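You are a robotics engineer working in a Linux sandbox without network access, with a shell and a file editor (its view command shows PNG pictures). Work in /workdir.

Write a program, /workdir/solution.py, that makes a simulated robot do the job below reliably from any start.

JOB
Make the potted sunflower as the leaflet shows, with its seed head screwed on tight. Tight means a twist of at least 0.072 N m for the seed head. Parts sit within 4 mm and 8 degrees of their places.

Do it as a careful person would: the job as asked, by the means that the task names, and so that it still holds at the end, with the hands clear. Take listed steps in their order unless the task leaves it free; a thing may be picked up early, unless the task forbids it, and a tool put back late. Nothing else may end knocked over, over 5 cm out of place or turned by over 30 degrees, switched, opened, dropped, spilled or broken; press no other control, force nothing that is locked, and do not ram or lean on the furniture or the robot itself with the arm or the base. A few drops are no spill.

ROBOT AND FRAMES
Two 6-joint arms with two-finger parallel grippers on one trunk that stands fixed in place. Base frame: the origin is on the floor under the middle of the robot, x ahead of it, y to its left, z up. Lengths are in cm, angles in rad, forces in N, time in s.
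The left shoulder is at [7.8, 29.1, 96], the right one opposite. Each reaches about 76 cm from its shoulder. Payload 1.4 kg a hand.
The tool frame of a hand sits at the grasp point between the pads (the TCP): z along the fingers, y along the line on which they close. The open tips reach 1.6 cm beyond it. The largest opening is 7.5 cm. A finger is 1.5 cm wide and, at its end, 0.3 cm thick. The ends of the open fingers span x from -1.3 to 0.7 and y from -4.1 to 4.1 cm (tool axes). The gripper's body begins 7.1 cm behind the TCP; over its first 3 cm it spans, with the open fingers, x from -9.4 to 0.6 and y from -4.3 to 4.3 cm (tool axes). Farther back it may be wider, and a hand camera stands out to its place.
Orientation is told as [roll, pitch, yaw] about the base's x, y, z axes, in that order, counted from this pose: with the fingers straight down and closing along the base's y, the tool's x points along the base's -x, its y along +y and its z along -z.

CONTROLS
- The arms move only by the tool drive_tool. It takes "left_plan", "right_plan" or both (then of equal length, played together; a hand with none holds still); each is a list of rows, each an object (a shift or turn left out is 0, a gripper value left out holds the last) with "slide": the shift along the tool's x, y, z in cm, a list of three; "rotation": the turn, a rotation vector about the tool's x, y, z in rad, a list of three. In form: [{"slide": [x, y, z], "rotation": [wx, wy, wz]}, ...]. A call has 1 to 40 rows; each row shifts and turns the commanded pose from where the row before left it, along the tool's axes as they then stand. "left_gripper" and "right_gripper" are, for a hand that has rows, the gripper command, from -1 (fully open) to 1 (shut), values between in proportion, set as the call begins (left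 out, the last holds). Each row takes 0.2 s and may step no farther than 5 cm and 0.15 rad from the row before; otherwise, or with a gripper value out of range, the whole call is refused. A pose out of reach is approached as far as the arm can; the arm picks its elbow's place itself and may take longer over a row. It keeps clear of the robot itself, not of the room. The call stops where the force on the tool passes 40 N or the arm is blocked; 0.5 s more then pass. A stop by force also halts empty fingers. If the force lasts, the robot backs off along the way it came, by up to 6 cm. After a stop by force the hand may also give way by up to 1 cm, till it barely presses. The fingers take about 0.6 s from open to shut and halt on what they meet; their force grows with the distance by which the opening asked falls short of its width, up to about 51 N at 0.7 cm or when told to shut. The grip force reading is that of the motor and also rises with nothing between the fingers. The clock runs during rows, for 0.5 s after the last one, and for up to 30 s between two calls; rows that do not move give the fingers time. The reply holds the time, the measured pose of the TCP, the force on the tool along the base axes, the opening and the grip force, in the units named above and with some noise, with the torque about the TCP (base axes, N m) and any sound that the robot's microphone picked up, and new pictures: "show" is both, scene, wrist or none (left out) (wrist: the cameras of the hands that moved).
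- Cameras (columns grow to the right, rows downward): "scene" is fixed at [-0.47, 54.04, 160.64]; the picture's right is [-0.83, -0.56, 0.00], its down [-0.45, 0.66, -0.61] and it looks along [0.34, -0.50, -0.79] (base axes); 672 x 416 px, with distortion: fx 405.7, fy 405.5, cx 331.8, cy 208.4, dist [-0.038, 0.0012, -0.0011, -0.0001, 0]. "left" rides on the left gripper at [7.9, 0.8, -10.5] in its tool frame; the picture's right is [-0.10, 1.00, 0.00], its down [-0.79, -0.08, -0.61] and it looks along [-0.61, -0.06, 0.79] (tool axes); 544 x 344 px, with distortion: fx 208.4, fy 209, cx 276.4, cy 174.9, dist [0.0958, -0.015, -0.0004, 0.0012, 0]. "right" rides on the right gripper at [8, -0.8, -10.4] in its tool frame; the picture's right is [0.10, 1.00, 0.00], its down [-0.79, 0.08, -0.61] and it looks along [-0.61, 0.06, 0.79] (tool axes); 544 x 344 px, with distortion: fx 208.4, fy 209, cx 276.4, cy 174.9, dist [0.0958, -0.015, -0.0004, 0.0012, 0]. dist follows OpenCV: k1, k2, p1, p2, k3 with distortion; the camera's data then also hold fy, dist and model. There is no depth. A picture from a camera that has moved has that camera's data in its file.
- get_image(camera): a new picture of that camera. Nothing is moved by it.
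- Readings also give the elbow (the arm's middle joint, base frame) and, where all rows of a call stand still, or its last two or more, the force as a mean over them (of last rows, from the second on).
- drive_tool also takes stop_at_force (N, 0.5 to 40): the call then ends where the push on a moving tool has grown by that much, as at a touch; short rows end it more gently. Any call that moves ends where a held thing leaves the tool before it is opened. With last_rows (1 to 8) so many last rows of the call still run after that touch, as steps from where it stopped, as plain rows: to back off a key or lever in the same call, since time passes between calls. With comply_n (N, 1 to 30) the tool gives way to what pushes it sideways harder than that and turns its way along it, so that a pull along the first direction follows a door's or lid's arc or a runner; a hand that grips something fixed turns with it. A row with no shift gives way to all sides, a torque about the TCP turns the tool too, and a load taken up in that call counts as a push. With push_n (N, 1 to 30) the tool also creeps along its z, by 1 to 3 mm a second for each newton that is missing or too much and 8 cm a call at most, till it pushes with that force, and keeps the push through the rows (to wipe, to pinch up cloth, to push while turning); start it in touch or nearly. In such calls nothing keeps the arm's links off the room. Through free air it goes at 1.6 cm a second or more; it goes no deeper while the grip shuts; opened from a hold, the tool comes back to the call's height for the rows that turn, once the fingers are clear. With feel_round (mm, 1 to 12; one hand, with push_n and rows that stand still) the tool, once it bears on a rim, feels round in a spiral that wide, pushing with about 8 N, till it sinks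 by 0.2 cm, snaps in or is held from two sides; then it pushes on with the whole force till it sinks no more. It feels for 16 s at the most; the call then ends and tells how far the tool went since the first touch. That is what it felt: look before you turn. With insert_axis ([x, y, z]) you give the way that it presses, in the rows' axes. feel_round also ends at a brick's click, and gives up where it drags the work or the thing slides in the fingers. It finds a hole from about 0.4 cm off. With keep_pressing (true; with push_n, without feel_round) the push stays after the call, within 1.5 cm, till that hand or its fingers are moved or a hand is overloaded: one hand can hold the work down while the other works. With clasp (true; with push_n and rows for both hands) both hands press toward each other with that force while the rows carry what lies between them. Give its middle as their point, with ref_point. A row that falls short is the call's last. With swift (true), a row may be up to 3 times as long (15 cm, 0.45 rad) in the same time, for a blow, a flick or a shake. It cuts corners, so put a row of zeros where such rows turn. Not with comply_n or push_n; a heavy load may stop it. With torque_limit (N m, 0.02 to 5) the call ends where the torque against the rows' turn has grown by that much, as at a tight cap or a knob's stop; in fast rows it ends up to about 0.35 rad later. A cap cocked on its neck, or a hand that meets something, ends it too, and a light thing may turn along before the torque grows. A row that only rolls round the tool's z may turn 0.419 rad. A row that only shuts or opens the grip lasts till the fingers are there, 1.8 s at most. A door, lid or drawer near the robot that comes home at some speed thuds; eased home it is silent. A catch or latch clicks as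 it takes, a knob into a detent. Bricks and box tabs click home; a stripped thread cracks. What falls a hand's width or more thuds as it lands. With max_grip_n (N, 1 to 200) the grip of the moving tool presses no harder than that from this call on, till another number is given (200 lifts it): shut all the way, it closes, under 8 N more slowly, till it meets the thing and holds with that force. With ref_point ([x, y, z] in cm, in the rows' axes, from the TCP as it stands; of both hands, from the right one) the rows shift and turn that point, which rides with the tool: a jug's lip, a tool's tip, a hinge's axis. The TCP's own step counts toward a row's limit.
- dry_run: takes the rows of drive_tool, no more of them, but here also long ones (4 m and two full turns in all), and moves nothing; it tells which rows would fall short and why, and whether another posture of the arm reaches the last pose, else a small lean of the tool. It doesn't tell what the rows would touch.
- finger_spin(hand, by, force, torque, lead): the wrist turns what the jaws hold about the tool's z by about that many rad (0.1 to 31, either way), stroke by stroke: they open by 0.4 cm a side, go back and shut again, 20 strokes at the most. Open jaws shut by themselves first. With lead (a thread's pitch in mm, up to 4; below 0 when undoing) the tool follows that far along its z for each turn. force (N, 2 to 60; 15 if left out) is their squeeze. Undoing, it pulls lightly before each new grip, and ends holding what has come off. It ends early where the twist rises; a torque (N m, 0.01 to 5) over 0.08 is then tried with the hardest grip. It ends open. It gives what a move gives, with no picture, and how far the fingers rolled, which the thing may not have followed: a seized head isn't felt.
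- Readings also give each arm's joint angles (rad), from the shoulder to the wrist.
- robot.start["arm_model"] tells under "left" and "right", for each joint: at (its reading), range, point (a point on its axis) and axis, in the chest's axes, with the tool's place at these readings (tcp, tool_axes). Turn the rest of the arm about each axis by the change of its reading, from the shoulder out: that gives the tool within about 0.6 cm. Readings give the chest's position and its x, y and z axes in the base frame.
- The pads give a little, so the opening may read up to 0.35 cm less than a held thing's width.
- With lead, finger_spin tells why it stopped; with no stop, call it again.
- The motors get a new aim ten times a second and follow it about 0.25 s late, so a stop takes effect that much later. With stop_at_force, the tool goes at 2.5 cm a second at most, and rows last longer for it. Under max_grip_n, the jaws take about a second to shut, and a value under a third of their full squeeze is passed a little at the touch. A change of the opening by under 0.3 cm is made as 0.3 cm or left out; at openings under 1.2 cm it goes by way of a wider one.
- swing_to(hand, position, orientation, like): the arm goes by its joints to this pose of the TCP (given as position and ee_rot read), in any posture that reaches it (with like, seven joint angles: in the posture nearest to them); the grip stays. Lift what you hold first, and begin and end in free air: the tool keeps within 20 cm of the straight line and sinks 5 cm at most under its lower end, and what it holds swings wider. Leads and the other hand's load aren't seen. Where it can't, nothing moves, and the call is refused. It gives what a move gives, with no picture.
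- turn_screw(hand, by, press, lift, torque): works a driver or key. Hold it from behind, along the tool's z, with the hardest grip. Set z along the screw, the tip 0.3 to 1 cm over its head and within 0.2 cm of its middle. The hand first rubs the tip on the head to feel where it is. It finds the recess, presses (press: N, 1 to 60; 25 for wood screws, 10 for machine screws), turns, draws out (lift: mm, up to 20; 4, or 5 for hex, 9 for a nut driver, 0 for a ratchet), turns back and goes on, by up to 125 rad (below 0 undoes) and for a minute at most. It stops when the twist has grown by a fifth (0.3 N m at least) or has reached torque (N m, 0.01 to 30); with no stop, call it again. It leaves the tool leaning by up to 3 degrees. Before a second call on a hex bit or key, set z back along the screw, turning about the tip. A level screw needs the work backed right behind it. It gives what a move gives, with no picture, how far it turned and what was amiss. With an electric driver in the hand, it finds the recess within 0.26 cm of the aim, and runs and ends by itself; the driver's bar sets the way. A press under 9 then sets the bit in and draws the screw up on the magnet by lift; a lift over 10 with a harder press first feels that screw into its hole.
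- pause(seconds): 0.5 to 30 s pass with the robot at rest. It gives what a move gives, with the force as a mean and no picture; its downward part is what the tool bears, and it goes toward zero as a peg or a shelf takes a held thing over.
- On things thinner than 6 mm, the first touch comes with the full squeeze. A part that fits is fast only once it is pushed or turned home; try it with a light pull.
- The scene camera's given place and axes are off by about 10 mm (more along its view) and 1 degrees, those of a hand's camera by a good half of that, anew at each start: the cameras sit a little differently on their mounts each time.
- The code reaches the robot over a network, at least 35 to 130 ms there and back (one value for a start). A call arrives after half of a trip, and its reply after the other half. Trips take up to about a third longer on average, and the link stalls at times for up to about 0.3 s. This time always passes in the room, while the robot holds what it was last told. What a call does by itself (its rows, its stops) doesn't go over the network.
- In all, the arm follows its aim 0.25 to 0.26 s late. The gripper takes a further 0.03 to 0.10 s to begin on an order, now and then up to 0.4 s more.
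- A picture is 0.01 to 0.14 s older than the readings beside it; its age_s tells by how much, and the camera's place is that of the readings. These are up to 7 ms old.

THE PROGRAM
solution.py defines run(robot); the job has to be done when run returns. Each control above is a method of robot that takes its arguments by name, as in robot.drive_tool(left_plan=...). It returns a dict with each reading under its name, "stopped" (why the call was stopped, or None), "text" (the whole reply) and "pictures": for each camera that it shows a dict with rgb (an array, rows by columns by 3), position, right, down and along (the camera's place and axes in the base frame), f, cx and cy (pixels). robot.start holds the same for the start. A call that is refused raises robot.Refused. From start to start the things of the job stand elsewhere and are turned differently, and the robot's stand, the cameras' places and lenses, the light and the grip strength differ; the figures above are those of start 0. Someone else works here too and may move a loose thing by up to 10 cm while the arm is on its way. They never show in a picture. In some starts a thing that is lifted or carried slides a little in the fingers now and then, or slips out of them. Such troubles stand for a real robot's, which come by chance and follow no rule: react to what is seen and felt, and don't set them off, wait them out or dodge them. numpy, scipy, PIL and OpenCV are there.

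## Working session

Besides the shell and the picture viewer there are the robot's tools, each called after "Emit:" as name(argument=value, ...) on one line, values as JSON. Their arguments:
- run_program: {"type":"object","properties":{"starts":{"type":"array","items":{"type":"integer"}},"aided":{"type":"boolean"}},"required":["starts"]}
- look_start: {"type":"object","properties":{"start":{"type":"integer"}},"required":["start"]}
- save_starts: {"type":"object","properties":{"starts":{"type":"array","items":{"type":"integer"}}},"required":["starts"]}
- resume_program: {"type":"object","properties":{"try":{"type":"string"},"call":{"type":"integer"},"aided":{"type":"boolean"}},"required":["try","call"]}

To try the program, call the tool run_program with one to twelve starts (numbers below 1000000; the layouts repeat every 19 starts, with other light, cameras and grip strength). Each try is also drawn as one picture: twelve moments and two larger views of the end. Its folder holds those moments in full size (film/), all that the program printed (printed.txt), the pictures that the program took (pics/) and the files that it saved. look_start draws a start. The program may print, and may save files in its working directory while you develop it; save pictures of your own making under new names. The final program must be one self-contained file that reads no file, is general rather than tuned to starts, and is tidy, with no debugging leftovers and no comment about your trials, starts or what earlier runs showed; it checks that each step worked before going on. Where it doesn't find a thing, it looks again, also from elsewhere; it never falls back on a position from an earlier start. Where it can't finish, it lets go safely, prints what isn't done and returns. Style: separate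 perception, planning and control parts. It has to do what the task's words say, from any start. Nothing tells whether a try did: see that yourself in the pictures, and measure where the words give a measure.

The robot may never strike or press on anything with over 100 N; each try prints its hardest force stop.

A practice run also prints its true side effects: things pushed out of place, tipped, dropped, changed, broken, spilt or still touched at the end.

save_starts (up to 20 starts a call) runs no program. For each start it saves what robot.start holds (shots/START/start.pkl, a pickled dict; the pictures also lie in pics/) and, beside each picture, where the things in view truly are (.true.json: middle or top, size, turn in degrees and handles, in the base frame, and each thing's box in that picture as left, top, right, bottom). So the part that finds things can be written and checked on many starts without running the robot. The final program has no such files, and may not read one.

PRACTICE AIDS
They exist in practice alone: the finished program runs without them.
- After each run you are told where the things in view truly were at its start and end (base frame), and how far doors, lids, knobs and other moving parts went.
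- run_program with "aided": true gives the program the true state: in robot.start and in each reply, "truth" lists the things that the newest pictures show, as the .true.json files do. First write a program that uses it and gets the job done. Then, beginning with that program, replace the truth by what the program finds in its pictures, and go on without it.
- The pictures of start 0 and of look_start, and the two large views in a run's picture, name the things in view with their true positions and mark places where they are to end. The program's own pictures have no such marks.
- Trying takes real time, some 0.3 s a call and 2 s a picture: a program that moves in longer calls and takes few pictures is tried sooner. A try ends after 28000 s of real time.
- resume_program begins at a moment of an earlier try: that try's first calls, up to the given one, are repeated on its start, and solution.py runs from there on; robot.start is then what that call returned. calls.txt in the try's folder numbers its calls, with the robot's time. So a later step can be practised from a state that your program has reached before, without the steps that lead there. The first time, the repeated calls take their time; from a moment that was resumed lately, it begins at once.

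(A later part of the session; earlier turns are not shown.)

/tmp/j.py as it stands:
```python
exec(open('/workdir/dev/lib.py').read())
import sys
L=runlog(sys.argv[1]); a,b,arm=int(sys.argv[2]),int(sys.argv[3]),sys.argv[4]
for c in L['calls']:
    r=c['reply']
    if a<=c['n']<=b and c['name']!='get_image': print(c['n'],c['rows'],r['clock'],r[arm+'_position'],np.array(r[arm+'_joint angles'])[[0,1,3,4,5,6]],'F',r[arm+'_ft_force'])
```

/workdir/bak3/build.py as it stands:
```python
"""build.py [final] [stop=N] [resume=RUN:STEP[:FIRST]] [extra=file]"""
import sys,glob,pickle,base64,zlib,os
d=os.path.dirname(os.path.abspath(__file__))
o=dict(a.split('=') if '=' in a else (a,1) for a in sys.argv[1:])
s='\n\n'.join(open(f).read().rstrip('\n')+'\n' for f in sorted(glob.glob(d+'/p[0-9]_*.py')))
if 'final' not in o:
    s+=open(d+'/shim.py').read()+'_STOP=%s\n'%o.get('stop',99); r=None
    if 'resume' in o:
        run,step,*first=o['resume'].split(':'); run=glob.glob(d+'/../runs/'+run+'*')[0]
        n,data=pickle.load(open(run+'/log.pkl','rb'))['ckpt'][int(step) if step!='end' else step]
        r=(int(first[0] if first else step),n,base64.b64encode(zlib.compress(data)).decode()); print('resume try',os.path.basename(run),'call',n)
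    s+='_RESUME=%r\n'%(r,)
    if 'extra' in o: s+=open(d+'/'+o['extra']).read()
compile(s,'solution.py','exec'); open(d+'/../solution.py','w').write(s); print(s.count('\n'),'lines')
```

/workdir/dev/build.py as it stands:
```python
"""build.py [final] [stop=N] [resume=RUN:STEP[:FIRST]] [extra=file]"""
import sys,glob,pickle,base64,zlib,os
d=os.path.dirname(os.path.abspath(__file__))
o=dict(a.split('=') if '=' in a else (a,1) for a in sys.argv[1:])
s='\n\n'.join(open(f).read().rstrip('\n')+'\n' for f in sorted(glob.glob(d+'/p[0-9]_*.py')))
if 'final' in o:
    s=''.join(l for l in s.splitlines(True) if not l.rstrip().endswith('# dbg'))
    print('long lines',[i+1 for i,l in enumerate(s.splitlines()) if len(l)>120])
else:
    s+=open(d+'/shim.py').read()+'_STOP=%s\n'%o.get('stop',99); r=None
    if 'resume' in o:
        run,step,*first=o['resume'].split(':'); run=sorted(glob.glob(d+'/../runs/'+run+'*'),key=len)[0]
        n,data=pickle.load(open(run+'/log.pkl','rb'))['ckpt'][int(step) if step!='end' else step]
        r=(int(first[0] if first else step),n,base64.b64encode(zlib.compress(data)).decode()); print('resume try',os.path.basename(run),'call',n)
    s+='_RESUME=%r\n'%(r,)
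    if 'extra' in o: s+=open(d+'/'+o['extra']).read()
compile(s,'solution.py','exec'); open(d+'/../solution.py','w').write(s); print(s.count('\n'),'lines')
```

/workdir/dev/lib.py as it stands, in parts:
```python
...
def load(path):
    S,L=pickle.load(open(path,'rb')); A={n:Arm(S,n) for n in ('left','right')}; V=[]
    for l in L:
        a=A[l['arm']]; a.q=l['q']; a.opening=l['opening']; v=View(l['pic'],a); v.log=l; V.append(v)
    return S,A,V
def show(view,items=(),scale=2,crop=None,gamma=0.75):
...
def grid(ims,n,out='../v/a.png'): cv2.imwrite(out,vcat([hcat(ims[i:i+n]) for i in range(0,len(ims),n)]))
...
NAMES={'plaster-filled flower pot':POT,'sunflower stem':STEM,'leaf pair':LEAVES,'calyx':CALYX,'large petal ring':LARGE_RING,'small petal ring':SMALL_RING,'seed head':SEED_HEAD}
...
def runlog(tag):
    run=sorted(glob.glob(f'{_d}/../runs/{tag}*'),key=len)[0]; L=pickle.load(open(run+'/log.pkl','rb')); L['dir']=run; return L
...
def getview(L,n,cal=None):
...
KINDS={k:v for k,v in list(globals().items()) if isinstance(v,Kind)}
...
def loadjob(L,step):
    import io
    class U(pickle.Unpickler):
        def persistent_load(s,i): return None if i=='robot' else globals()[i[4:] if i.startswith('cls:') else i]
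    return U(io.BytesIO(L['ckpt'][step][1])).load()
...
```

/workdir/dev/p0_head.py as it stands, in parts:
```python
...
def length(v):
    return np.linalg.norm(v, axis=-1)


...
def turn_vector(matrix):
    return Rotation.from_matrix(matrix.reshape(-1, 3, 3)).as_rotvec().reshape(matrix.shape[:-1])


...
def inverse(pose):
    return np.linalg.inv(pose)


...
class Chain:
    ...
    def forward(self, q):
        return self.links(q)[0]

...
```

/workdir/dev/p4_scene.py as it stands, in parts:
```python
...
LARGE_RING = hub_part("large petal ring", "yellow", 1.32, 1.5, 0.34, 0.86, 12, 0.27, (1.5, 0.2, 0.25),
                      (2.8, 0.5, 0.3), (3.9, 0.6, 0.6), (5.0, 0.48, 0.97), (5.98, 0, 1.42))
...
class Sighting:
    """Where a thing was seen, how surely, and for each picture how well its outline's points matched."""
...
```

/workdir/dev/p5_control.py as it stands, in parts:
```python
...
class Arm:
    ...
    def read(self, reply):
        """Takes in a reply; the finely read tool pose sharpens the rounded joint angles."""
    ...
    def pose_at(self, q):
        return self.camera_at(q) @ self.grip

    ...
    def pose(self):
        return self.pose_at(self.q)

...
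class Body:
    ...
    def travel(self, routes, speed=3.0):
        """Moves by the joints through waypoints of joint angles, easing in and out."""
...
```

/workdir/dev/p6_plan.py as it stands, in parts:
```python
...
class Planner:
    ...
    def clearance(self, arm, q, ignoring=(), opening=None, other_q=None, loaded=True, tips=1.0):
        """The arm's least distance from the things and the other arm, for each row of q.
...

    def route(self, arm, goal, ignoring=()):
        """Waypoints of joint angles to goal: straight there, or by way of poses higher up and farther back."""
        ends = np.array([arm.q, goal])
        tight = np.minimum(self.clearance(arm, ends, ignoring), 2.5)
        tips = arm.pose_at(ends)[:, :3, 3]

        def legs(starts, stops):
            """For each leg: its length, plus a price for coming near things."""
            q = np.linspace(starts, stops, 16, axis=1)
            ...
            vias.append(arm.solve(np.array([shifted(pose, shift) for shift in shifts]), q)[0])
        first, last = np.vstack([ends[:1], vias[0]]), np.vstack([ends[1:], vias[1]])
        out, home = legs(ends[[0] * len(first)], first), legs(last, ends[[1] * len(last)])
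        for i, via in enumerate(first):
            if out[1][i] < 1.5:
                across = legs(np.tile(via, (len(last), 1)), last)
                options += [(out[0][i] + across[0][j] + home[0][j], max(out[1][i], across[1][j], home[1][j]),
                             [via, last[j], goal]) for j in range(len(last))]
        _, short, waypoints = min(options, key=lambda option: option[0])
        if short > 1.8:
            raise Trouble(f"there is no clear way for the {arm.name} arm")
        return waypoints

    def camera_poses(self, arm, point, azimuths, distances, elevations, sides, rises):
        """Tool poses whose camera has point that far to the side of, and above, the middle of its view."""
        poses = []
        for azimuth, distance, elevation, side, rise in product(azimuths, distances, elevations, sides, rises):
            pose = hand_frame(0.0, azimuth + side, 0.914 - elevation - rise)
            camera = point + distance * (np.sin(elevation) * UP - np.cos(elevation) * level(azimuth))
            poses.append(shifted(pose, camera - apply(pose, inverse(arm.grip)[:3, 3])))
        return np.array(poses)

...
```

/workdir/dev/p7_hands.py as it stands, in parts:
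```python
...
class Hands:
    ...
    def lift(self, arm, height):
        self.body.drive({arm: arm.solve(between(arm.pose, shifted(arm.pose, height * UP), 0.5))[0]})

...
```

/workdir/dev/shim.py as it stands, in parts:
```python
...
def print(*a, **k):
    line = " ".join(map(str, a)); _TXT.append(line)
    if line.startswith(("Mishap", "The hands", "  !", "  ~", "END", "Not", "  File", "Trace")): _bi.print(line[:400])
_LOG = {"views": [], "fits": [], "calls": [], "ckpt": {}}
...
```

View /workdir/runs/033_start57/film.png

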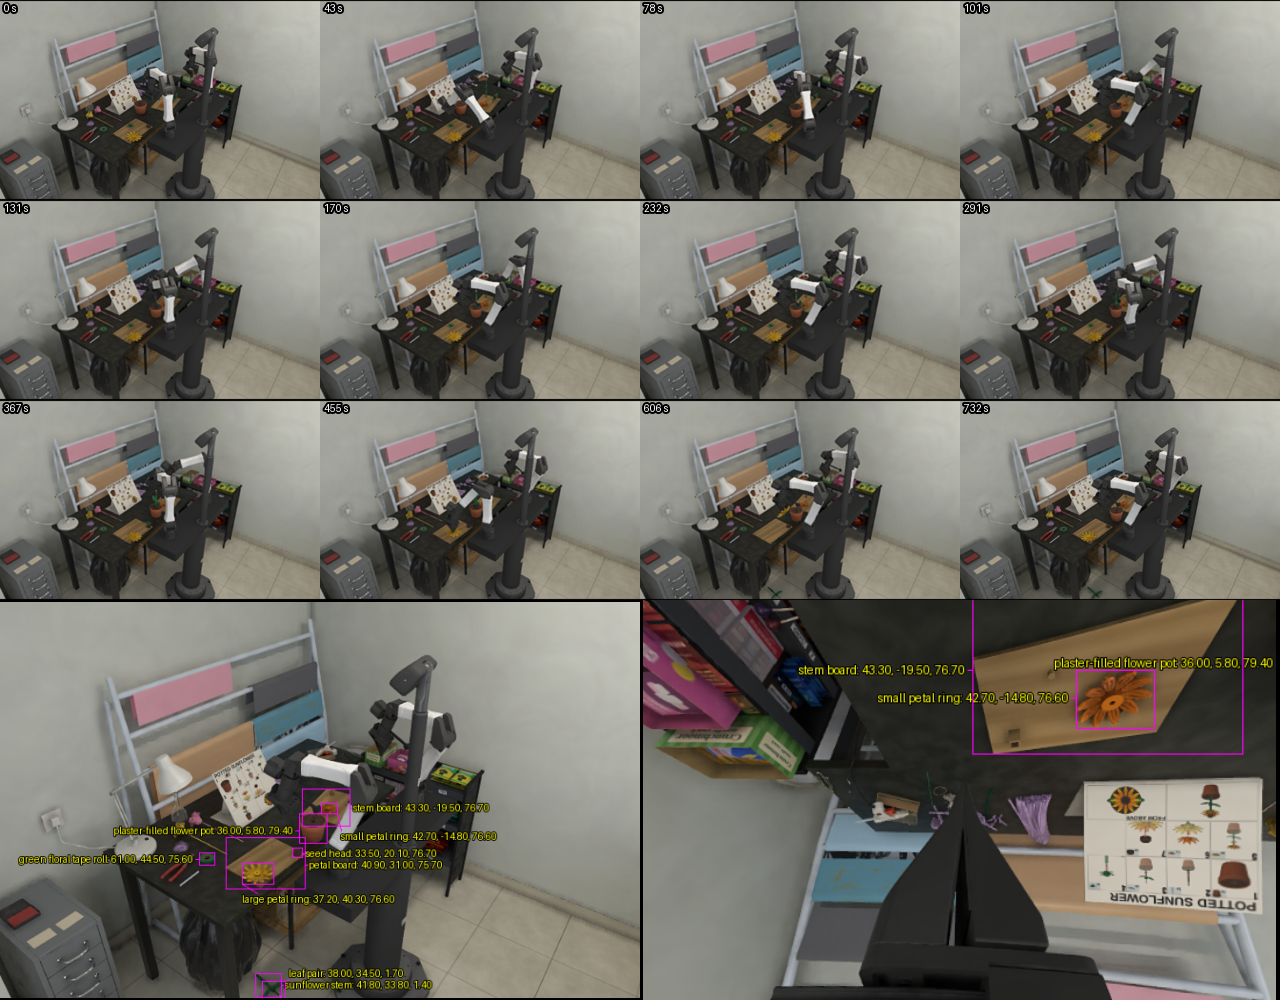

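```bash
cd /workdir/runs; grep -n "TEST DROP" -A22 033_start57/out.txt | grep -v "^[0-9]*-line" | cut -c1-170; echo; grep -n "TEST DROP" -A22 033_start60/out.txt | cut -c1-170;  echo; grep -n "TEST DROP" -A32 033_start63/out.txt | cut -c1-170
```

```text
33:  ! TEST DROP leaf pair 98 0.53 [ 42.17 -11.32  96.23]
34-  ~ 99 heard: thud
35-Mishap: a part slipped out of the right hand.
36-search pot [([39.7, 1.2, 74.9], 0.01, 0.89), ([48.6, -0.9, 75.0], 0.0, 0.03)]
37-search leaf pair [([42.1, -11.0, 76.3], 0.25, 0.64), ([42.4, -10.8, 75.8], 0.24, 0.56), ([42.6, -10.8, 75.6], 0.24, 0.55)]
38-take leaf pair right 5.4 0.6
43-  pick 4 [ 0.06 -0.06  0.18] [-1.1 -0.8  0.6]
44-  corner [0.11 0.02 0.91] 2.05
48-dip 19.6 [ 0.09  0.03 18.36] [-1.7  0.2  0.4]
53-dip 14.5 [ 0.05  0.03 13.4 ] [-1.3  0.3  0.1]
54-check leaf pair 0.11 0.011
55-step 2 done: call 173 clock [302.0] cpu 7
--
63:  ! TEST DROP calyx 189 0.69 [ 37.07   6.85 101.96]
64-  ~ 190 heard: thud
65-Mishap: a part slipped out of the left hand.
66-search pot [([39.7, 1.2, 74.9], 0.01, 0.84), ([48.7, -1.4, 75.0], 0.0, 0.03)]
67-search calyx [([37.4, 16.2, 75.2], 0.24, 0.89), ([63.9, 44.8, 74.9], 0.55, 0.54), ([63.4, 44.6, 75.2], 0.55, 0.53)]
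68-take calyx left 5.9 0.5
71-  pick 2 [-0.08 -0.04 -0.01] [-0.7  0.1  0.7]
72-  corner [0.17 0.04 0.73] 2.24
77-dip 19.6 [-0.01 -0.03 18.72] [-1.   0.5 -0.5]
78-check calyx 0.19 0.013
79-step 3 done: call 246 clock [436.4] cpu 7
80-take large petal ring left 5.7 0.5
85-  pick 4 [ 0.08 -0.    0.06] [-0.9 -0.3  3. ]
--
87:  ! TEST DROP large petal ring 261 0.67 [ 38.38  10.95 100.06]
88-  ~ 262 heard: thud
89-Mishap: a part slipped out of the left hand.
90-search pot [([39.7, 1.2, 74.9], 0.01, 0.71), ([48.0, -0.7, 75.0], 0.0, 0.03)]
91-search large petal ring [([39.1, 11.1, 75.8], 0.36, 0.81)]
92-take large petal ring left 5.9 0.5
97-  pick 4 [-0.01  0.    0.18] [-1.7 -0.7  1.2]
98-  corner [ 0.26 -0.02  0.91] 2.44
99-  wide 298 0.02 0.08
100-Mishap: the plant, or what is held, is not where it should be.
101-  ~ 301 heard: thud, thud, thud, thud
102-search pot [([36.2, 5.5, 74.6], 0.01, 0.77), ([40.0, 8.6, 75.0], 0.0, 0.05), ([33.0, 12.7, 75.0], 0.0, 0.02)]
103-  wide 312 0.08 0.12
104-Mishap: the plant, or what is held, is not where it should be.
105-search pot [([36.2, 5.5, 74.5], 0.01, 0.83), ([40.7, 8.9, 75.0], 0.0, 0.04), ([32.7, 12.9, 75.0], 0.0, 0.02)]
106-  wide 326 0.05 0.08
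107-Mishap: the plant, or what is held, is not where it should be.
108-search pot [([36.2, 5.5, 74.6], 0.02, 0.78), ([40.9, 8.8, 75.0], 0.0, 0.05), ([32.8, 12.4, 75.0], 0.0, 0.03)]
109-  wide 340 0.05 0.06

16:  ! TEST DROP stem 48 0.38 [ 46.09 -20.49  84.31]
17-  ~ 49 heard: thud
18-Mishap: a part slipped out of the right hand.
19-search pot [([40.7, 0.1, 74.8], 0.01, 0.93)]
20-search stem [([42.8, -19.3, 77.1], 1.7, 0.75), ([19.8, -26.8, 76.2], 1.61, 0.35), ([57.8, 39.4, 75.9], 1.5, 0.24)]
21-Mishap: neither hand can take the stem to its seat.
22-search pot [([40.8, 0.2, 75.0], 0.01, 0.92)]
23-search stem [([42.8, -19.3, 77.0], 1.7, 0.73), ([20.7, -26.8, 76.0], 1.56, 0.3), ([47.9, 23.4, 76.4], 1.52, 0.2)]
24-Mishap: neither hand can take the stem to its seat.
25-search pot [([40.8, 0.2, 75.0], 0.01, 0.91)]
26-search stem [([42.8, -19.3, 77.1], 1.7, 0.74), ([19.2, -25.8, 76.4], 1.63, 0.39), ([56.5, 32.5, 76.9], 1.83, 0.18)]
27-Mishap: neither hand can take the stem to its seat.
28-search pot [([40.8, 0.2, 75.0], 0.01, 0.91)]
29-search stem [([42.8, -19.3, 77.0], 1.69, 0.74), ([19.5, -26.0, 76.3], 1.62, 0.4), ([41.5, 18.1, 76.2], 1.5, 0.26)]
30-Mishap: neither hand can take the stem to its seat.
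31-search pot [([40.8, 0.2, 75.0], 0.01, 0.92)]
32-search stem [([42.8, -19.3, 77.1], 1.7, 0.72), ([19.4, -26.0, 76.3], 1.63, 0.4), ([54.2, 34.1, 75.8], 0.0, 0.24)]
33-Mishap: neither hand can take the stem to its seat.
34-Traceback (most recent call last):
35-  File "solution.py", line 2186, in run
36-    t = _time.process_time(); step()
37-                              ~~~~^^
38-  File "solution.py", line 2079, in persist

14:  ! TEST DROP stem 39 0.48 [ 45.82 -13.76  83.92]
15-Mishap: a part slipped out of the right hand.
16-search pot [([47.3, 0.8, 74.9], 0.01, 0.94)]
17-search stem [([49.0, -16.1, 77.2], 1.6, 0.53), ([49.3, 36.1, 76.8], 1.69, 0.28), ([34.1, -41.6, 77.1], 1.58, 0.23)]
18-search stem [([49.0, -16.1, 77.2], 1.6, 0.53), ([49.3, 36.1, 76.8], 1.69, 0.28), ([34.1, -41.6, 77.1], 1.58, 0.23)]
19-search stem [([49.3, -16.2, 76.6], 1.56, 0.72), ([55.0, 43.8, 74.9], 1.31, 0.23), ([34.1, -41.6, 77.1], 1.58, 0.23)]
20-aside stem right -inf 2.179686716496808 [ 36.39 -17.44  76.6 ] [ 0.92 -0.4  -0.  ]
21-line 74 [2.15 1.12] 4.91 [ 0.1   0.25 -0.04]
22-line 76 [0.17 0.07] 1.29 [ 0.12  0.21 -0.02]
23-Mishap: a pose is out of the right arm's reach.
24-search pot [([47.3, 0.8, 74.9], 0.0, 0.93)]
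25-search stem [([49.1, -16.3, 76.9], 1.57, 0.53), ([34.0, -42.5, 76.7], 1.55, 0.24), ([51.8, 43.7, 76.0], 1.57, 0.22)]
26-search stem [([49.1, -16.3, 76.9], 1.57, 0.53), ([34.0, -42.5, 76.7], 1.55, 0.24), ([51.8, 43.7, 76.0], 1.57, 0.22)]
27-search stem [([49.0, -16.8, 76.7], 1.59, 0.7), ([55.0, 43.7, 74.8], 1.3, 0.25), ([34.1, -41.8, 77.0], 1.62, 0.23)]
28-aside stem right -inf 1.921642557657121 [ 36.39 -17.44  76.6 ] [ 0.92 -0.4   0.  ]
29-line 112 [2.11 0.92] 4.08 [ 0.04  0.08 -0.02]
30-line 114 [-0.03  0.31] 1.7 [ 0.13  0.2  -0.01]
31-line 116 [-0.24 -0.43] 1.46 [0.03 0.04 0.  ]
32-line 119 [-0.2  -0.43] 0.74 [ 0.08  0.1  -0.  ]
33-line 123 [0.08 0.16] 0.52 [ 0.14  0.1  -0.01]
34-line 125 [ 0.01 -0.08] 1.33 [0.01 0.05 0.01]
35-  pick 6 [ 0.02 -0.43  0.48] [-3.1 -1.3  5.2]
36-  corner [ 0.36 -0.05  5.79] 1.58
37-take stem right 5.7 1.3
38-line 141 [0.97 0.59] 3.53 [-0.04 -0.2  -0.01]
39-line 143 [ 0.62 -0.04] 1.9 [-0.02  0.03 -0.01]
40-line 145 [ 0.01 -0.04] 2.3 [-0.02 -0.02  0.01]
41-line 147 [0.56 0.01] 1.43 [0.04 0.   0.01]
42-line 149 [-0.27  0.22] 1.67 [ 0.01  0.02 -0.01]
43-line 151 [-0.13  0.32] 0.9 [ 0.01  0.01 -0.03]
44-line 155 [-0.07  0.02] 0.92 [ 0.    0.01 -0.02]
45-  pick 7 [ 0.16 -0.39  0.31] [-0.9 -0.2  6.2]
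46-  corner [0.89 0.15 5.63] 1.58
```

```bash
cd /workdir/dev; python3 /tmp/j.py 033_start57 274 303 left; cat > /tmp/v.py <<'E'
exec(open('/workdir/dev/lib.py').read())
import sys
L=runlog(sys.argv[1]); a,b=int(sys.argv[2]),int(sys.argv[3]); st=int(sys.argv[4]) if len(sys.argv)>4 else 1
ims=[]
for e in [e for e in L['views'] if a<=e['n']<=b][::st]:
    v=getview(L,e['n']); im=show(v,[],1); cv2.putText(im,'%d %s'%(e['n'],e['arm']),(5,20),0,0.6,(255,255,255),2); ims.append(im)
    print(e['n'],e['arm'],{k[:9]:(t['centre'],t['yaw'],t.get('tilt')) for k,t in e['truth'].items() if t['call']>=e['n']-1 and k in NAMES and k in sys.argv[5:] })
grid(ims[:9],3)
E
python3 /tmp/v.py 033_start57 276 298 1 "leaf pair" "sunflower stem" "large petal ring" "plaster-filled flower pot"
```

```text
274 24 495.8 [33.56, -1.9, 100.97] [ 0.801  0.054  1.805  0.515  1.379 -0.178] F [-1.3, 1.6, -0.9]
275 21 500.6 [33.6, -1.99, 101.03] [ 0.801  0.056  1.801  0.513  1.377 -0.18 ] F [-0.4, 1.4, -1.1]
278 24 506.5 [26.73, 33.09, 102.31] [-0.15  -0.351  1.934  1.236  1.569  0.003] F [-0.3, -1.1, 0.7]
279 21 511.3 [26.68, 33.1, 102.27] [-0.152 -0.353  1.936  1.236  1.569  0.003] F [1.0, 0.7, 0.9]
280 4 513.6 [26.65, 33.2, 102.25] [-0.154 -0.353  1.937  1.236  1.571  0.005] F [0.1, -0.1, 1.0]
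281 20 518.4 [38.83, 12.16, 81.83] [ 0.34   0.283  2.363 -0.166  1.218  0.035] F [0.5, 0.1, 0.3]
283 7 520.5 [39.43, 11.5, 79.44] [ 0.346  0.391  2.354 -0.269  1.206  0.035] F [-1.8, -0.8, 1.7]
285 4 522.0 [39.26, 11.72, 78.82] [ 0.34   0.408  2.353 -0.269  1.201  0.031] F [-0.2, 0.4, 0.7]
287 3 523.4 [39.42, 11.88, 78.85] [ 0.337  0.408  2.353 -0.271  1.206  0.03 ] F [-0.3, -0.3, -0.5]
289 5 525.2 [38.95, 11.91, 78.02] [ 0.339  0.431  2.353 -0.271  1.204  0.031] F [-0.9, 0.6, 1.5]
290 2 526.2 [39.01, 12.01, 77.98] [ 0.337  0.433  2.353 -0.271  1.204  0.031] F [-1.7, -0.7, 1.2]
292 4 528.5 [38.94, 12.04, 77.84] [ 0.337  0.436  2.353 -0.271  1.204  0.03 ] F [-0.9, -0.7, 1.9]
294 12 531.7 [38.51, 13.01, 81.75] [ 0.332  0.286  2.313 -0.04   1.237  0.01 ] F [-0.3, 0.6, -3.2]
295 23 537.2 [39.29, 1.1, 105.0] [0.707 0.407 1.086 1.148 1.552 0.01 ] F [-1.4, 1.4, -2.6]
296 27 543.2 [39.31, 1.09, 105.03] [0.707 0.407 1.082 1.15  1.552 0.01 ] F [-1.6, 2.0, -2.4]
299 2 547.9 [39.32, 1.07, 105.05] [0.707 0.407 1.082 1.15  1.552 0.012] F [-1.2, 1.3, -1.7]
300 22 552.9 [26.84, 33.53, 102.59] [-0.161 -0.332  1.909  1.251  1.578 -0.009] F [1.3, -1.0, 0.3]
301 27 558.9 [26.79, 33.53, 102.58] [-0.161 -0.333  1.911  1.251  1.578 -0.009] F [1.1, 0.6, 0.2]
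302 16 562.7 [26.76, 33.53, 102.57] [-0.162 -0.335  1.911  1.251  1.578 -0.009] F [1.8, -0.8, 0.7]
276 left {'plaster-f': ([39.6, 1.5, 79.4], 80.0, 0), 'sunflower': ([39.6, 1.5, 90.4], -9.0, 0), 'leaf pair': ([39.6, 1.5, 90.2], -30.0, 0), 'large pet': ([38.8, 11.5, 76.9], -38.0, 21)}
277 right {'plaster-f': ([39.6, 1.5, 79.4], 80.0, 0), 'sunflower': ([39.6, 1.5, 90.4], -9.0, 0), 'leaf pair': ([39.6, 1.5, 90.2], -30.0, 0), 'large pet': ([38.8, 11.5, 76.9], -38.0, 21)}
282 left {'plaster-f': ([39.6, 1.5, 79.4], 80.0, 0), 'sunflower': ([39.6, 1.5, 90.4], -9.0, 0), 'leaf pair': ([39.6, 1.5, 90.2], -30.0, 0), 'large pet': ([38.8, 11.5, 76.9], -38.0, 21)}
284 left {'plaster-f': ([39.6, 1.5, 79.4], 80.0, 0), 'sunflower': ([39.6, 1.5, 90.4], -9.0, 0), 'leaf pair': ([39.6, 1.5, 90.2], -30.0, 0), 'large pet': ([38.8, 11.5, 76.9], -38.0, 21)}
286 left {'plaster-f': ([39.6, 1.5, 79.4], 80.0, 0), 'sunflower': ([39.6, 1.5, 90.4], -9.0, 0), 'leaf pair': ([39.6, 1.5, 90.2], -30.0, 0), 'large pet': ([38.8, 11.5, 76.9], -38.0, 21)}
288 left {'plaster-f': ([39.6, 1.5, 79.4], 80.0, 0), 'sunflower': ([39.6, 1.5, 90.4], -9.0, 0), 'leaf pair': ([39.6, 1.5, 90.2], -30.0, 0), 'large pet': ([38.8, 11.5, 76.9], -38.0, 21)}
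291 left {'plaster-f': ([39.6, 1.5, 79.4], 80.0, 0), 'sunflower': ([39.6, 1.5, 90.4], -9.0, 0), 'leaf pair': ([39.6, 1.5, 90.2], -30.0, 0), 'large pet': ([38.9, 11.5, 76.9], -39.0, 21)}
293 left {'plaster-f': ([39.6, 1.5, 79.4], 80.0, 0), 'sunflower': ([39.6, 1.5, 90.4], -9.0, 0), 'leaf pair': ([39.6, 1.5, 90.2], -30.0, 0), 'large pet': ([38.9, 11.5, 76.9], -39.0, 21)}
297 left {'plaster-f': ([36.0, 5.8, 79.4], 110.0, 0), 'sunflower': ([37.9, -3.5, 93.9], 25.0, 15), 'leaf pair': ([38.0, -3.5, 93.7], 1.0, 15), 'large pet': ([39.0, 0.9, 103.6], -73.0, 48)}
298 right {'plaster-f': ([36.0, 5.8, 79.4], 110.0, 0), 'sunflower': ([37.9, -3.5, 93.9], 25.0, 15), 'leaf pair': ([38.0, -3.5, 93.7], 1.0, 15), 'large pet': ([39.0, 0.9, 103.6], -73.0, 48)}
```

View /workdir/v/a.png

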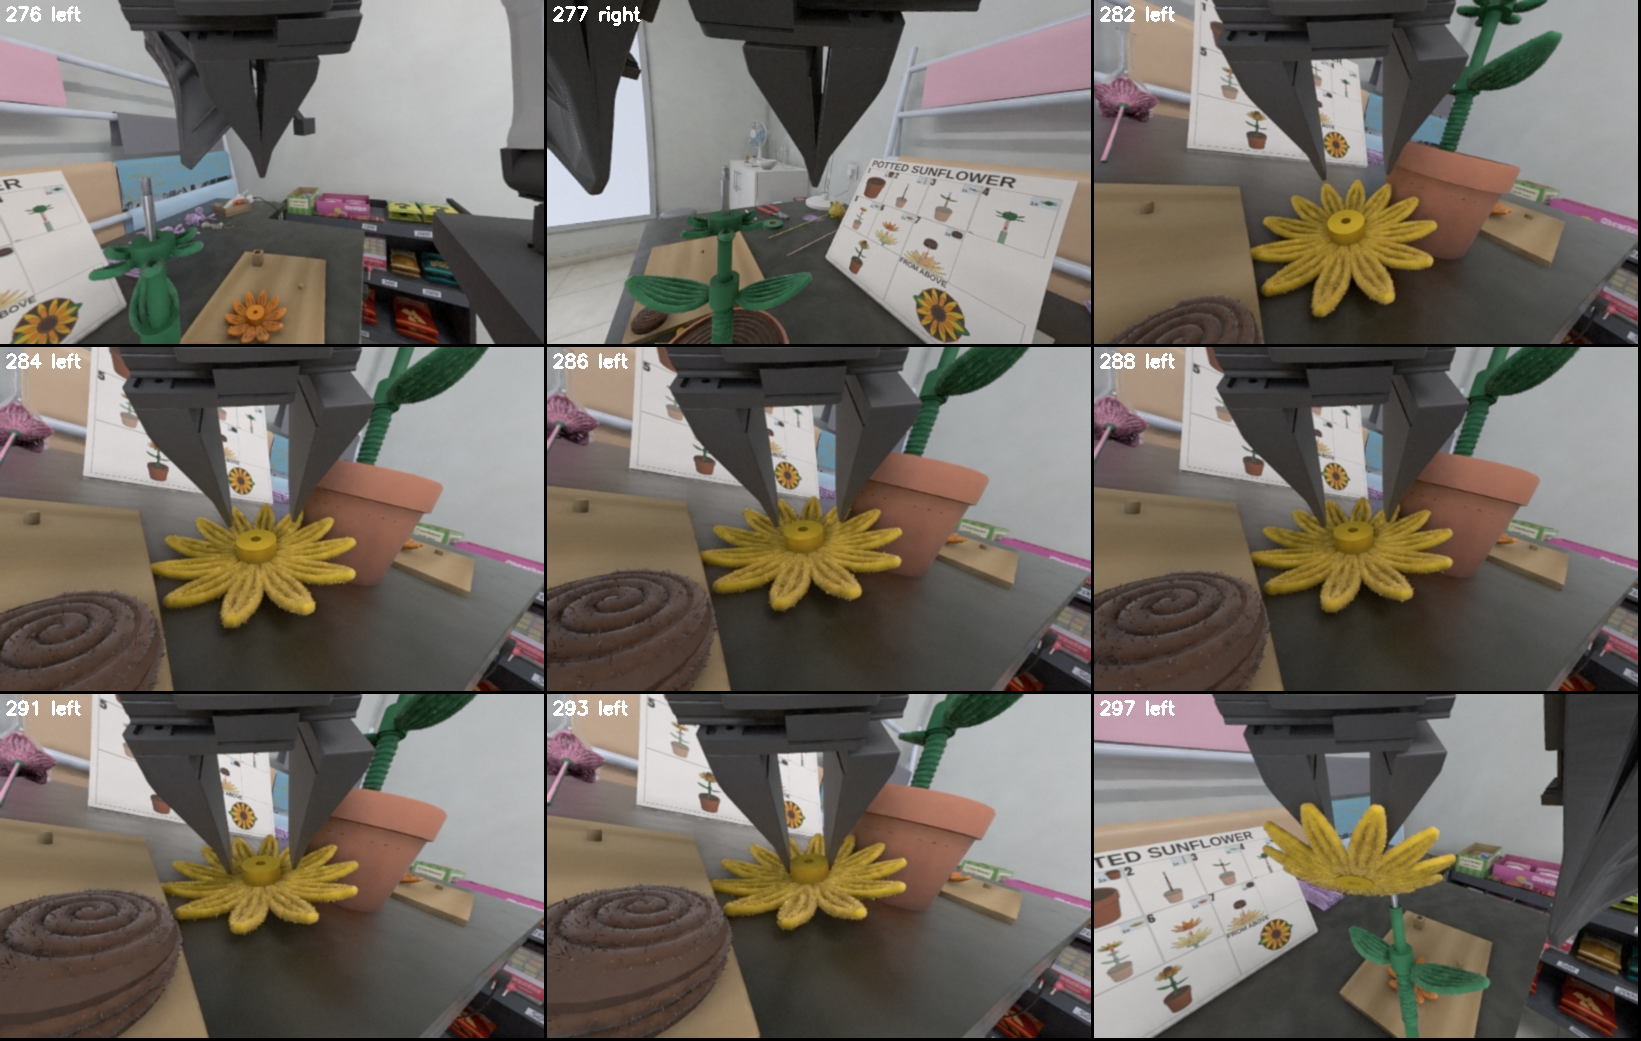

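```bash
cd /workdir/dev; cat > /tmp/r1.py <<'E'
exec(open('/workdir/dev/lib.py').read())
L=runlog('033_start57'); job=loadjob(L,4); sc=job.scene; pl=job.planner; b=job.body
e=[v for v in L['views'] if v['n']==293][0]
for a in b.arms: a.__dict__.update({k:np.copy(x) if isinstance(x,np.ndarray) else x for k,x in e['arms'][a.name].items()})
f=[f for f in L['fits'] if f['at']==277][-1]
for k,(P,C,s) in f['found'].items(): sc.seen[KINDS[k]]=Sighting(P,C); print(k,P[:3,3],s)
f=[f for f in L['fits'] if f['at']==293][-1]
arm=b.left; sc.held[arm]=LARGE_RING,inverse(arm.pose)@f['found']['LARGE_RING'][0]; del sc.seen[LARGE_RING]
rep={c['n']:c['reply'] for c in L['calls']}
arm.read(rep[294]); q0=arm.q.copy(); arm.read(rep[295]); q1=arm.q.copy(); arm.q=q0
R=pl.route(arm,q1); print(np.array(R),q0)
c=np.array([q0,*R])
for a,z in zip(c,c[1:]):
    q=np.linspace(a,z,16); print(pl.clearance(arm,q).round(1)); print(arm.pose_at(q)[::5,:3,3].round(1).tolist())
E
python3 /tmp/r1.py
```

```text
POT [39.679  1.224 75.   ] 0.7157243100496439
STEM [39.692  1.18  80.608] 0.5552550560684615
LEAVES [39.638  1.197 89.207] 0.8622779709483506
CALYX [39.547  1.224 95.167] 0.7455190063480392
[[ 0.273 -0.209  2.439  0.347  1.205 -0.039]
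 [ 0.698  0.133  1.355  1.153  1.548  0.006]
 [ 0.704  0.406  1.085  1.149  1.551  0.011]] [ 0.329  0.285  2.313 -0.04   1.236  0.01 ]
[0.3 0.6 1.1 1.8 2.4 3.  3.5 3.4 3.5 3.6 3.9 4.3 4.7 5.1 5.6 6.1]
[[38.3, 13.2, 82.3], [36.3, 14.4, 85.5], [33.9, 15.7, 88.2], [31.2, 16.9, 90.3]]
[6.1 5.2 4.6 4.3 4.3 4.4 3.7 2.9 2.6 3.  3.2 2.8 2.9 3.5 4.4 5.4]
[[31.2, 16.9, 90.3], [33.9, 13.1, 96.1], [34.6, 9.1, 101.9], [33.5, 5.6, 107.4]]
[5.4 5.1 4.8 4.6 4.4 4.2 4.1 4.  3.7 3.4 3.2 2.9 2.7 2.5 2.4 2.2]
[[33.5, 5.6, 107.4], [35.3, 4.1, 106.9], [37.1, 2.5, 106.2], [38.8, 1.0, 105.4]]
```

```bash
cd /workdir/dev; cat > x_r1.py <<'E'
def _extra(job):
    b=job.body; arm=b.left
    for a in b.arms: a.read(b.robot.start); a.aim=a.q+a.bias
    def tr(tag):
        b.robot.get_image(camera='scene'); b.robot.get_image(camera='left'); T=b.robot.truth
        print('  ! ',tag,arm.pose[:3,3].round(1),[(k[:4],T[k]['centre'],T[k]['yaw'],T[k].get('tilt')) for k in ('plaster-filled flower pot','sunflower stem','large petal ring') if k in T])
    tr('0'); job.lift(arm,5); tr('lift')
    c=np.array([arm.q,[ 0.273,-0.209,2.439,0.347,1.205,-0.039],[0.698,0.133,1.355,1.153,1.548,0.006],[0.704,0.406,1.085,1.149,1.551,0.011]])
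    for a,z in zip(c,c[1:]):
        for s in (0.33,0.67,1):
            b.travel({arm:[a+(z-a)*s]}); tr(s)
E
python3 build.py resume=033_start57:4:99 extra=x_r1.py
```

```text
resume try 033_start57 call 246
2209 lines
```

Emit:
resume_program(try="033_start57", call=293, aided=true)

```text
start 57: the program ran to its end; ended at 548 s after 32 calls; force stops 0; side effects: sun outer is still touched; picture: runs/034_start57/film.png
truly, at the start (base frame, cm): plaster-filled flower pot middle [53.8, 5.6, 79.4], turned 78.0 degrees; sunflower stem middle [49.2, -27.7, 85.6], turned -81.0 degrees; leaf pair middle [41.5, -31.4, 76.9], turned -75.0 degrees; calyx middle [46.3, 27.9, 76.4], turned -73.0 degrees; large petal ring middle [33.9, 37.7, 76.6], turned 8.0 degrees; small petal ring middle [42.6, -14.9, 76.6], turned 26.0 degrees; seed head middle [33.6, 19.9, 76.7], turned 76.0 degrees; petal board middle [40.9, 30.8, 75.7], turned -92.0 degrees; stem board middle [43.3, -19.5, 76.7], turned -81.0 degrees; glue gun plug middle [30.8, -50.0, 60.0], turned -90.0 degrees
truly, at the end (base frame, cm): plaster-filled flower pot middle [39.6, 1.5, 79.4], turned 80.0 degrees; sunflower stem middle [39.5, 1.5, 90.4], turned -9.0 degrees; leaf pair middle [39.6, 1.5, 90.2], turned -29.0 degrees; calyx middle [39.5, 1.5, 95.7], turned 82.0 degrees; large petal ring middle [39.0, 0.9, 103.6], turned -55.0 degrees; small petal ring middle [42.7, -14.8, 76.6], turned 28.0 degrees; seed head middle [33.5, 20.1, 76.7], turned 75.0 degrees; stem board middle [43.3, -19.5, 76.7], turned -81.0 degrees; sunflower leaflet middle [74.4, 5.7, 87.0], turned -89.0 degrees; petal board middle [40.8, 31.0, 75.7], turned -92.0 degrees
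  !  0 [38.7 12.2 78.4] [('plas', [39.6, 1.5, 79.4], 80.0, 0), ('sunf', [39.6, 1.5, 90.4], -9.0, 0), ('larg', [38.9, 11.5, 76.9], -39.0, 21)]
  !  lift [38.3 13.  81.8] [('plas', [39.6, 1.5, 79.4], 80.0, 0), ('sunf', [39.5, 1.5, 90.4], -9.0, 0), ('larg', [38.3, 12.5, 80.1], -43.0, 15)]
  !  0.33 [36.6 14.  85.8] [('plas', [39.6, 1.5, 79.4], 80.0, 0), ('sunf', [39.5, 1.5, 90.4], -9.0, 0), ('larg', [36.8, 13.4, 84.2], -45.0, 14)]
  !  0.67 [33.9 15.3 88.3] [('plas', [39.6, 1.5, 79.4], 80.0, 0), ('sunf', [39.5, 1.5, 90.4], -9.0, 0), ('larg', [34.0, 14.8, 86.6], -45.0, 14)]
  !  1 [31.3 16.9 90.5] [('plas', [39.6, 1.5, 79.4], 80.0, 0), ('sunf', [39.5, 1.5, 90.4], -9.0, 0), ('larg', [31.5, 16.4, 88.8], -45.0, 14)]
  !  0.33 [33.7 13.3 95.6] [('plas', [39.6, 1.5, 79.4], 80.0, 0), ('sunf', [39.5, 1.5, 90.4], -9.0, 0), ('larg', [33.9, 12.9, 93.9], -49.0, 12)]
  !  0.67 [ 34.7   9.2 101.8] [('plas', [39.6, 1.5, 79.4], 80.0, 0), ('sunf', [39.5, 1.5, 90.4], -9.0, 0), ('larg', [35.0, 9.1, 100.0], -52.0, 10)]
  !  1 [ 33.6   5.8 107.2] [('plas', [39.6, 1.5, 79.4], 80.0, 0), ('sunf', [39.5, 1.5, 90.4], -9.0, 0), ('larg', [33.9, 5.7, 105.5], -55.0, 11)]
  !  0.33 [ 35.3   4.2 106.9] [('plas', [39.6, 1.5, 79.4], 80.0, 0), ('sunf', [39.5, 1.5, 90.4], -9.0, 0), ('larg', [35.7, 4.0, 105.1], -55.0, 11)]
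  !  0.67 [ 36.9   2.6 106.2] [('plas', [39.6, 1.5, 79.4], 80.0, 0), ('sunf', [39.5, 1.5, 90.4], -9.0, 0), ('larg', [37.2, 2.4, 104.5], -55.0, 11)]
  !  1 [ 38.7   1.1 105.3] [('plas', [39.6, 1.5, 79.4], 80.0, 0), ('sunf', [39.5, 1.5, 90.4], -9.0, 0), ('larg', [39.0, 0.9, 103.6], -55.0, 11)]
END [] []
```

```bash
cd /workdir/dev; cat > x_r1.py <<'E'
def _extra(job):
    b=job.body; arm=b.left
    for a in b.arms: a.read(b.robot.start); a.aim=a.q+a.bias
    def tr(tag):
        b.robot.get_image(camera='scene'); b.robot.get_image(camera='left'); T=b.robot.truth
        print('  ! ',tag,arm.pose[:3,3].round(1),[(k[:4],T[k]['centre'],T[k]['yaw'],T[k].get('tilt')) for k in ('plaster-filled flower pot','sunflower stem','large petal ring') if k in T])
    job.lift(arm,5)
    b.travel({arm:[[ 0.273,-0.209,2.439,0.347,1.205,-0.039],[0.698,0.133,1.355,1.153,1.548,0.006],[0.704,0.406,1.085,1.149,1.551,0.011]]})
    print('  ! rows',_LOG['calls'][-1]['rows']); tr('end')
E
python3 build.py resume=033_start57:4:99 extra=x_r1.py; cat > /tmp/mv.py <<'E'
exec(open('/workdir/dev/lib.py').read())
for d in sorted(glob.glob('/workdir/runs/02[6-9]*')+glob.glob('/workdir/runs/03[0-3]*')):
    L=pickle.load(open(d+'/log.pkl','rb')); last={}; out=[]
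    for v in L['views']:
        t=v['truth'].get('plaster-filled flower pot')
        if t and 'p' in last and length(np.subtract(t['centre'],last['p']['centre']))>1: out.append((last['p']['call'],t['call'],np.subtract(t['centre'],last['p']['centre'])[:2].round(1).tolist(),t['yaw']-last['p']['yaw']))
        if t: last['p']=t
    print(os.path.basename(d),out)
E
python3 /tmp/mv.py
```

```text
resume try 033_start57 call 246
2207 lines
026_start0 [(20, 27, [-14.1, -4.0], 2.0)]
026_start1 [(20, 27, [-11.9, -2.7], -2.0)]
026_start2 [(20, 27, [-8.3, 4.0], 0.0)]
026_start3 [(20, 27, [-9.1, 3.1], 1.0)]
027_start1 []
027_start12 []
027_start15 []
027_start16 []
027_start17 []
027_start18 []
027_start23 []
027_start8 []
028_start1 [(27, 34, [-12.6, -2.8], 0.0)]
028_start12 [(27, 34, [-8.5, -2.9], 0.0)]
028_start15 [(27, 34, [-16.0, -2.9], 0.0)]
028_start17 [(27, 34, [-19.7, -5.9], 1.0)]
028_start18 [(27, 34, [-8.5, -1.8], 0.0)]
028_start8 [(27, 34, [-10.2, -2.0], -2.0)]
029_start20 [(27, 34, [-12.7, -2.9], 2.0)]
029_start31 [(27, 34, [-8.4, -3.8], -1.0)]
029_start34 [(27, 34, [-16.4, -3.1], 0.0)]
029_start5 [(27, 34, [-3.7, 2.0], -1.0)]
029_start7 [(27, 34, [-18.0, -3.1], 2.0)]
030_start20 [(22, 25, [-6.1, 1.5], 3.0), (46, 53, [-6.6, -4.9], 0.0)]
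030_start4 []
030_start5 [(26, 33, [-3.5, 1.9], 0.0)]
030_start7 [(26, 33, [-17.9, -3.1], 2.0)]
031_start38 [(26, 33, [-14.4, -4.0], 1.0)]
031_start41 [(26, 33, [-8.9, 3.0], 0.0)]
031_start44 [(577, 584, [-6.2, -1.0], 1.0)]
031_start47 [(26, 33, [-9.7, -0.9], 3.0)]
031_start48 [(26, 33, [-13.6, -0.7], -1.0)]
031_start49 [(26, 33, [-10.8, 2.1], -5.0)]
032_start38 [(22, 25, [5.2, -2.7], 2.0), (26, 33, [-13.7, -3.8], 7.0)]
032_start47 [(26, 33, [-9.7, -1.1], 4.0)]
032_start49 [(26, 33, [-10.7, 2.1], -5.0)]
032_start51 [(27, 34, [-14.9, -3.0], 3.0)]
032_start52 [(26, 33, [-8.3, -0.9], 3.0)]
032_start54 [(26, 33, [-6.8, 0.1], -1.0)]
033_start57 [(26, 33, [-14.2, -4.1], 2.0), (293, 297, [-3.6, 4.3], 30.0)]
033_start60 [(26, 33, [-9.1, 4.0], 1.0)]
033_start62 [(26, 33, [-3.4, 2.0], 0.0)]
033_start63 [(177, 181, [-2.3, 2.1], -1.0), (181, 182, [-1.9, 1.6], -3.0), (182, 187, [-1.8, 1.6], 1.0)]
```

Emit:
resume_program(try="033_start57", call=293, aided=true)

```text
start 57: the program ran to its end; ended at 537 s after 4 calls; force stops 0; side effects: sun outer is still touched; picture: runs/035_start57/film.png
truly, at the start (base frame, cm): plaster-filled flower pot middle [53.8, 5.6, 79.4], turned 78.0 degrees; sunflower stem middle [49.2, -27.7, 85.6], turned -81.0 degrees; leaf pair middle [41.5, -31.4, 76.9], turned -75.0 degrees; calyx middle [46.3, 27.9, 76.4], turned -73.0 degrees; large petal ring middle [33.9, 37.7, 76.6], turned 8.0 degrees; small petal ring middle [42.6, -14.9, 76.6], turned 26.0 degrees; seed head middle [33.6, 19.9, 76.7], turned 76.0 degrees; petal board middle [40.9, 30.8, 75.7], turned -92.0 degrees; stem board middle [43.3, -19.5, 76.7], turned -81.0 degrees; glue gun plug middle [30.8, -50.0, 60.0], turned -90.0 degrees
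truly, at the end (base frame, cm): plaster-filled flower pot middle [39.6, 1.5, 79.4], turned 80.0 degrees; sunflower stem middle [39.6, 1.5, 90.4], turned -9.0 degrees; leaf pair middle [39.6, 1.5, 90.2], turned -29.0 degrees; calyx middle [39.5, 1.5, 95.7], turned 82.0 degrees; large petal ring middle [38.8, 0.7, 104.3], turned -55.0 degrees; small petal ring middle [42.7, -14.8, 76.6], turned 28.0 degrees; seed head middle [33.5, 20.1, 76.7], turned 75.0 degrees; stem board middle [43.3, -19.5, 76.7], turned -81.0 degrees; sunflower leaflet middle [74.4, 5.7, 87.0], turned -89.0 degrees; petal board middle [40.8, 31.0, 75.7], turned -92.0 degrees
  ! rows 24
  !  end [ 38.5   1.  106.1] [('plas', [39.6, 1.5, 79.4], 80.0, 0), ('sunf', [39.6, 1.5, 90.4], -9.0, 0), ('larg', [38.8, 0.7, 104.3], -55.0, 8)]
END [] []
```

```bash
cd /workdir/dev; cat >> /tmp/r1.py <<'E'
import inspect
src=open('/workdir/dev/p6_plan.py').read()
s=src[src.index('    def route(self'):src.index('    def camera_poses')].replace("_, short, waypoints = min(options","return options\n        _, short, waypoints = min(options")
exec('class P2(Planner):\n'+s)
pl.__class__=P2
O=sorted(pl.route(arm,q1),key=lambda o:o[0])
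def rows(route,speed=3.0):
    corners=np.array([arm.q,*route]); dense = np.vstack([np.linspace(a, b, 20, endpoint=False) for a, b in zip(corners, corners[1:])]+ [corners[-1]])
    steps = inverse(arm.chain.forward(dense[:-1])) @ arm.chain.forward(dense[1:])
    cost = np.maximum(length(steps[:, :3, 3]), 30 * length(turn_vector(steps[:, :3, :3])))
    return int(np.ceil(1.5*cost.sum()/speed))+1, pl.clearance(arm,dense).min()
for o in O[:12]: print(round(o[0],1),round(o[1],2),rows(o[2]),arm.pose_at(np.array(o[2]))[:,:3,3].round(1).tolist())
print(rep[295]['text'])
E
python3 /tmp/r1.py | tail -32; ls ../runs/033_start57/film; sed -n 292,298p ../runs/033_start57/calls.txt
```

```text
60.1 0.0 (21, np.float64(0.2729693904029762)) [[31.2, 16.9, 90.3], [33.5, 5.6, 107.4], [38.8, 1.0, 105.4]]
60.5 0.05 (21, np.float64(0.2729693904029762)) [[33.0, 16.0, 100.3], [33.5, 5.6, 107.4], [38.8, 1.0, 105.4]]
63.0 0.0 (22, np.float64(0.2729693904029762)) [[31.2, 16.9, 90.3], [29.0, 9.6, 105.4], [38.8, 1.0, 105.4]]
63.8 0.05 (23, np.float64(0.2729693904029762)) [[33.0, 16.0, 100.3], [29.0, 9.6, 105.4], [38.8, 1.0, 105.4]]
69.2 0.3 (20, np.float64(0.2729693904029762)) [[33.0, 16.0, 100.3], [38.8, 1.0, 105.4], [38.8, 1.0, 105.4]]
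71.6 0.05 (25, np.float64(0.2729693904029762)) [[33.0, 16.0, 100.3], [32.8, 6.3, 113.4], [38.8, 1.0, 105.4]]
73.0 0.0 (26, np.float64(0.2729693904029762)) [[31.2, 16.9, 90.3], [32.8, 6.3, 113.4], [38.8, 1.0, 105.4]]
73.6 0.05 (24, np.float64(0.2729693904029762)) [[33.0, 16.0, 100.3], [38.8, 1.0, 110.4], [38.8, 1.0, 105.4]]
76.5 0.05 (28, np.float64(0.2729693904029762)) [[33.0, 16.0, 100.3], [26.8, 11.6, 113.4], [38.8, 1.0, 105.4]]
76.9 0.0 (27, np.float64(0.2729693904029762)) [[24.1, 20.6, 90.3], [33.5, 5.6, 107.4], [38.8, 1.0, 105.4]]
77.6 0.0 (27, np.float64(0.2729693904029762)) [[24.1, 20.6, 90.3], [29.0, 9.6, 105.4], [38.8, 1.0, 105.4]]
77.9 0.0 (29, np.float64(0.2729693904029762)) [[31.2, 16.9, 90.3], [26.8, 11.6, 113.4], [38.8, 1.0, 105.4]]
clock: 537.2
left_position: [39.29, 1.1, 105.0]
left_ee_rot: [-0.024, -0.501, -0.695]
left_ft_force: [-1.4, 1.4, -2.6]
left_moment: [0.02, 0.0, 0.0]
left_grip_width: 2.42
left_grip_force: 23.6
left_joint angles: [0.707, 0.407, 0.0, 1.086, 1.148, 1.552, 0.01]
left_elbow: [15.49, 21.9, 120.31]
right_position: [27.09, -33.09, 102.47]
right_ee_rot: [-0.002, -0.319, -0.148]
right_ft_force: [0.4, 0.5, 0.5]
right_moment: [0.01, 0.01, 0.03]
right_grip_width: 0.0
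right_grip_force: 34.4
right_joint angles: [-0.143, -0.333, 0.0, 1.915, 1.241, 1.573, 0.005]
right_elbow: [-0.6, -29.01, 120.9]
left joints allow a turn about the tool's z of: [2.094, -2.094]
chest position: [0.0, -0.01, 96.0]
chest axes: [[1.0, 0.0, 0.0], [0.0, 1.0, 0.0], [0.0, 0.0, 1.0]]
00_0s.png
01_43s.png
02_78s.png
03_101s.png
04_131s.png
05_170s.png
06_232s.png
07_291s.png
08_367s.png
09_455s.png
10_606s.png
11_732s.png
292 528.5 s drive_tool
293 528.6 s get_image
294 531.7 s drive_tool
295 537.2 s drive_tool
296 543.2 s drive_tool
297 543.3 s get_image
298 543.4 s get_image
```

```bash
cd /workdir/dev; cat >> /tmp/r1.py <<'E'
print(np.array(O[1][2]).round(3).tolist())
E
R=$(python3 /tmp/r1.py | tail -1); python3 - "$R" <<'E'
import sys,re
s=open('/workdir/dev/x_r1.py').read()
s=re.sub(r"b.travel\(\{arm:.*\}\)","b.travel({arm:%s})"%sys.argv[1],s); open('/workdir/dev/x_r1.py','w').write(s); print(s)
E
python3 build.py resume=033_start57:4:99 extra=x_r1.py
```

```text
def _extra(job):
    b=job.body; arm=b.left
    for a in b.arms: a.read(b.robot.start); a.aim=a.q+a.bias
    def tr(tag):
        b.robot.get_image(camera='scene'); b.robot.get_image(camera='left'); T=b.robot.truth
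        print('  ! ',tag,arm.pose[:3,3].round(1),[(k[:4],T[k]['centre'],T[k]['yaw'],T[k].get('tilt')) for k in ('plaster-filled flower pot','sunflower stem','large petal ring') if k in T])
    job.lift(arm,5)
    b.travel({arm:[[0.286, -0.214, 2.036, 0.751, 1.212, -0.028], [0.698, 0.133, 1.355, 1.153, 1.548, 0.006], [0.704, 0.406, 1.085, 1.149, 1.551, 0.011]]})
    print('  ! rows',_LOG['calls'][-1]['rows']); tr('end')

resume try 033_start57 call 246
2207 lines
```

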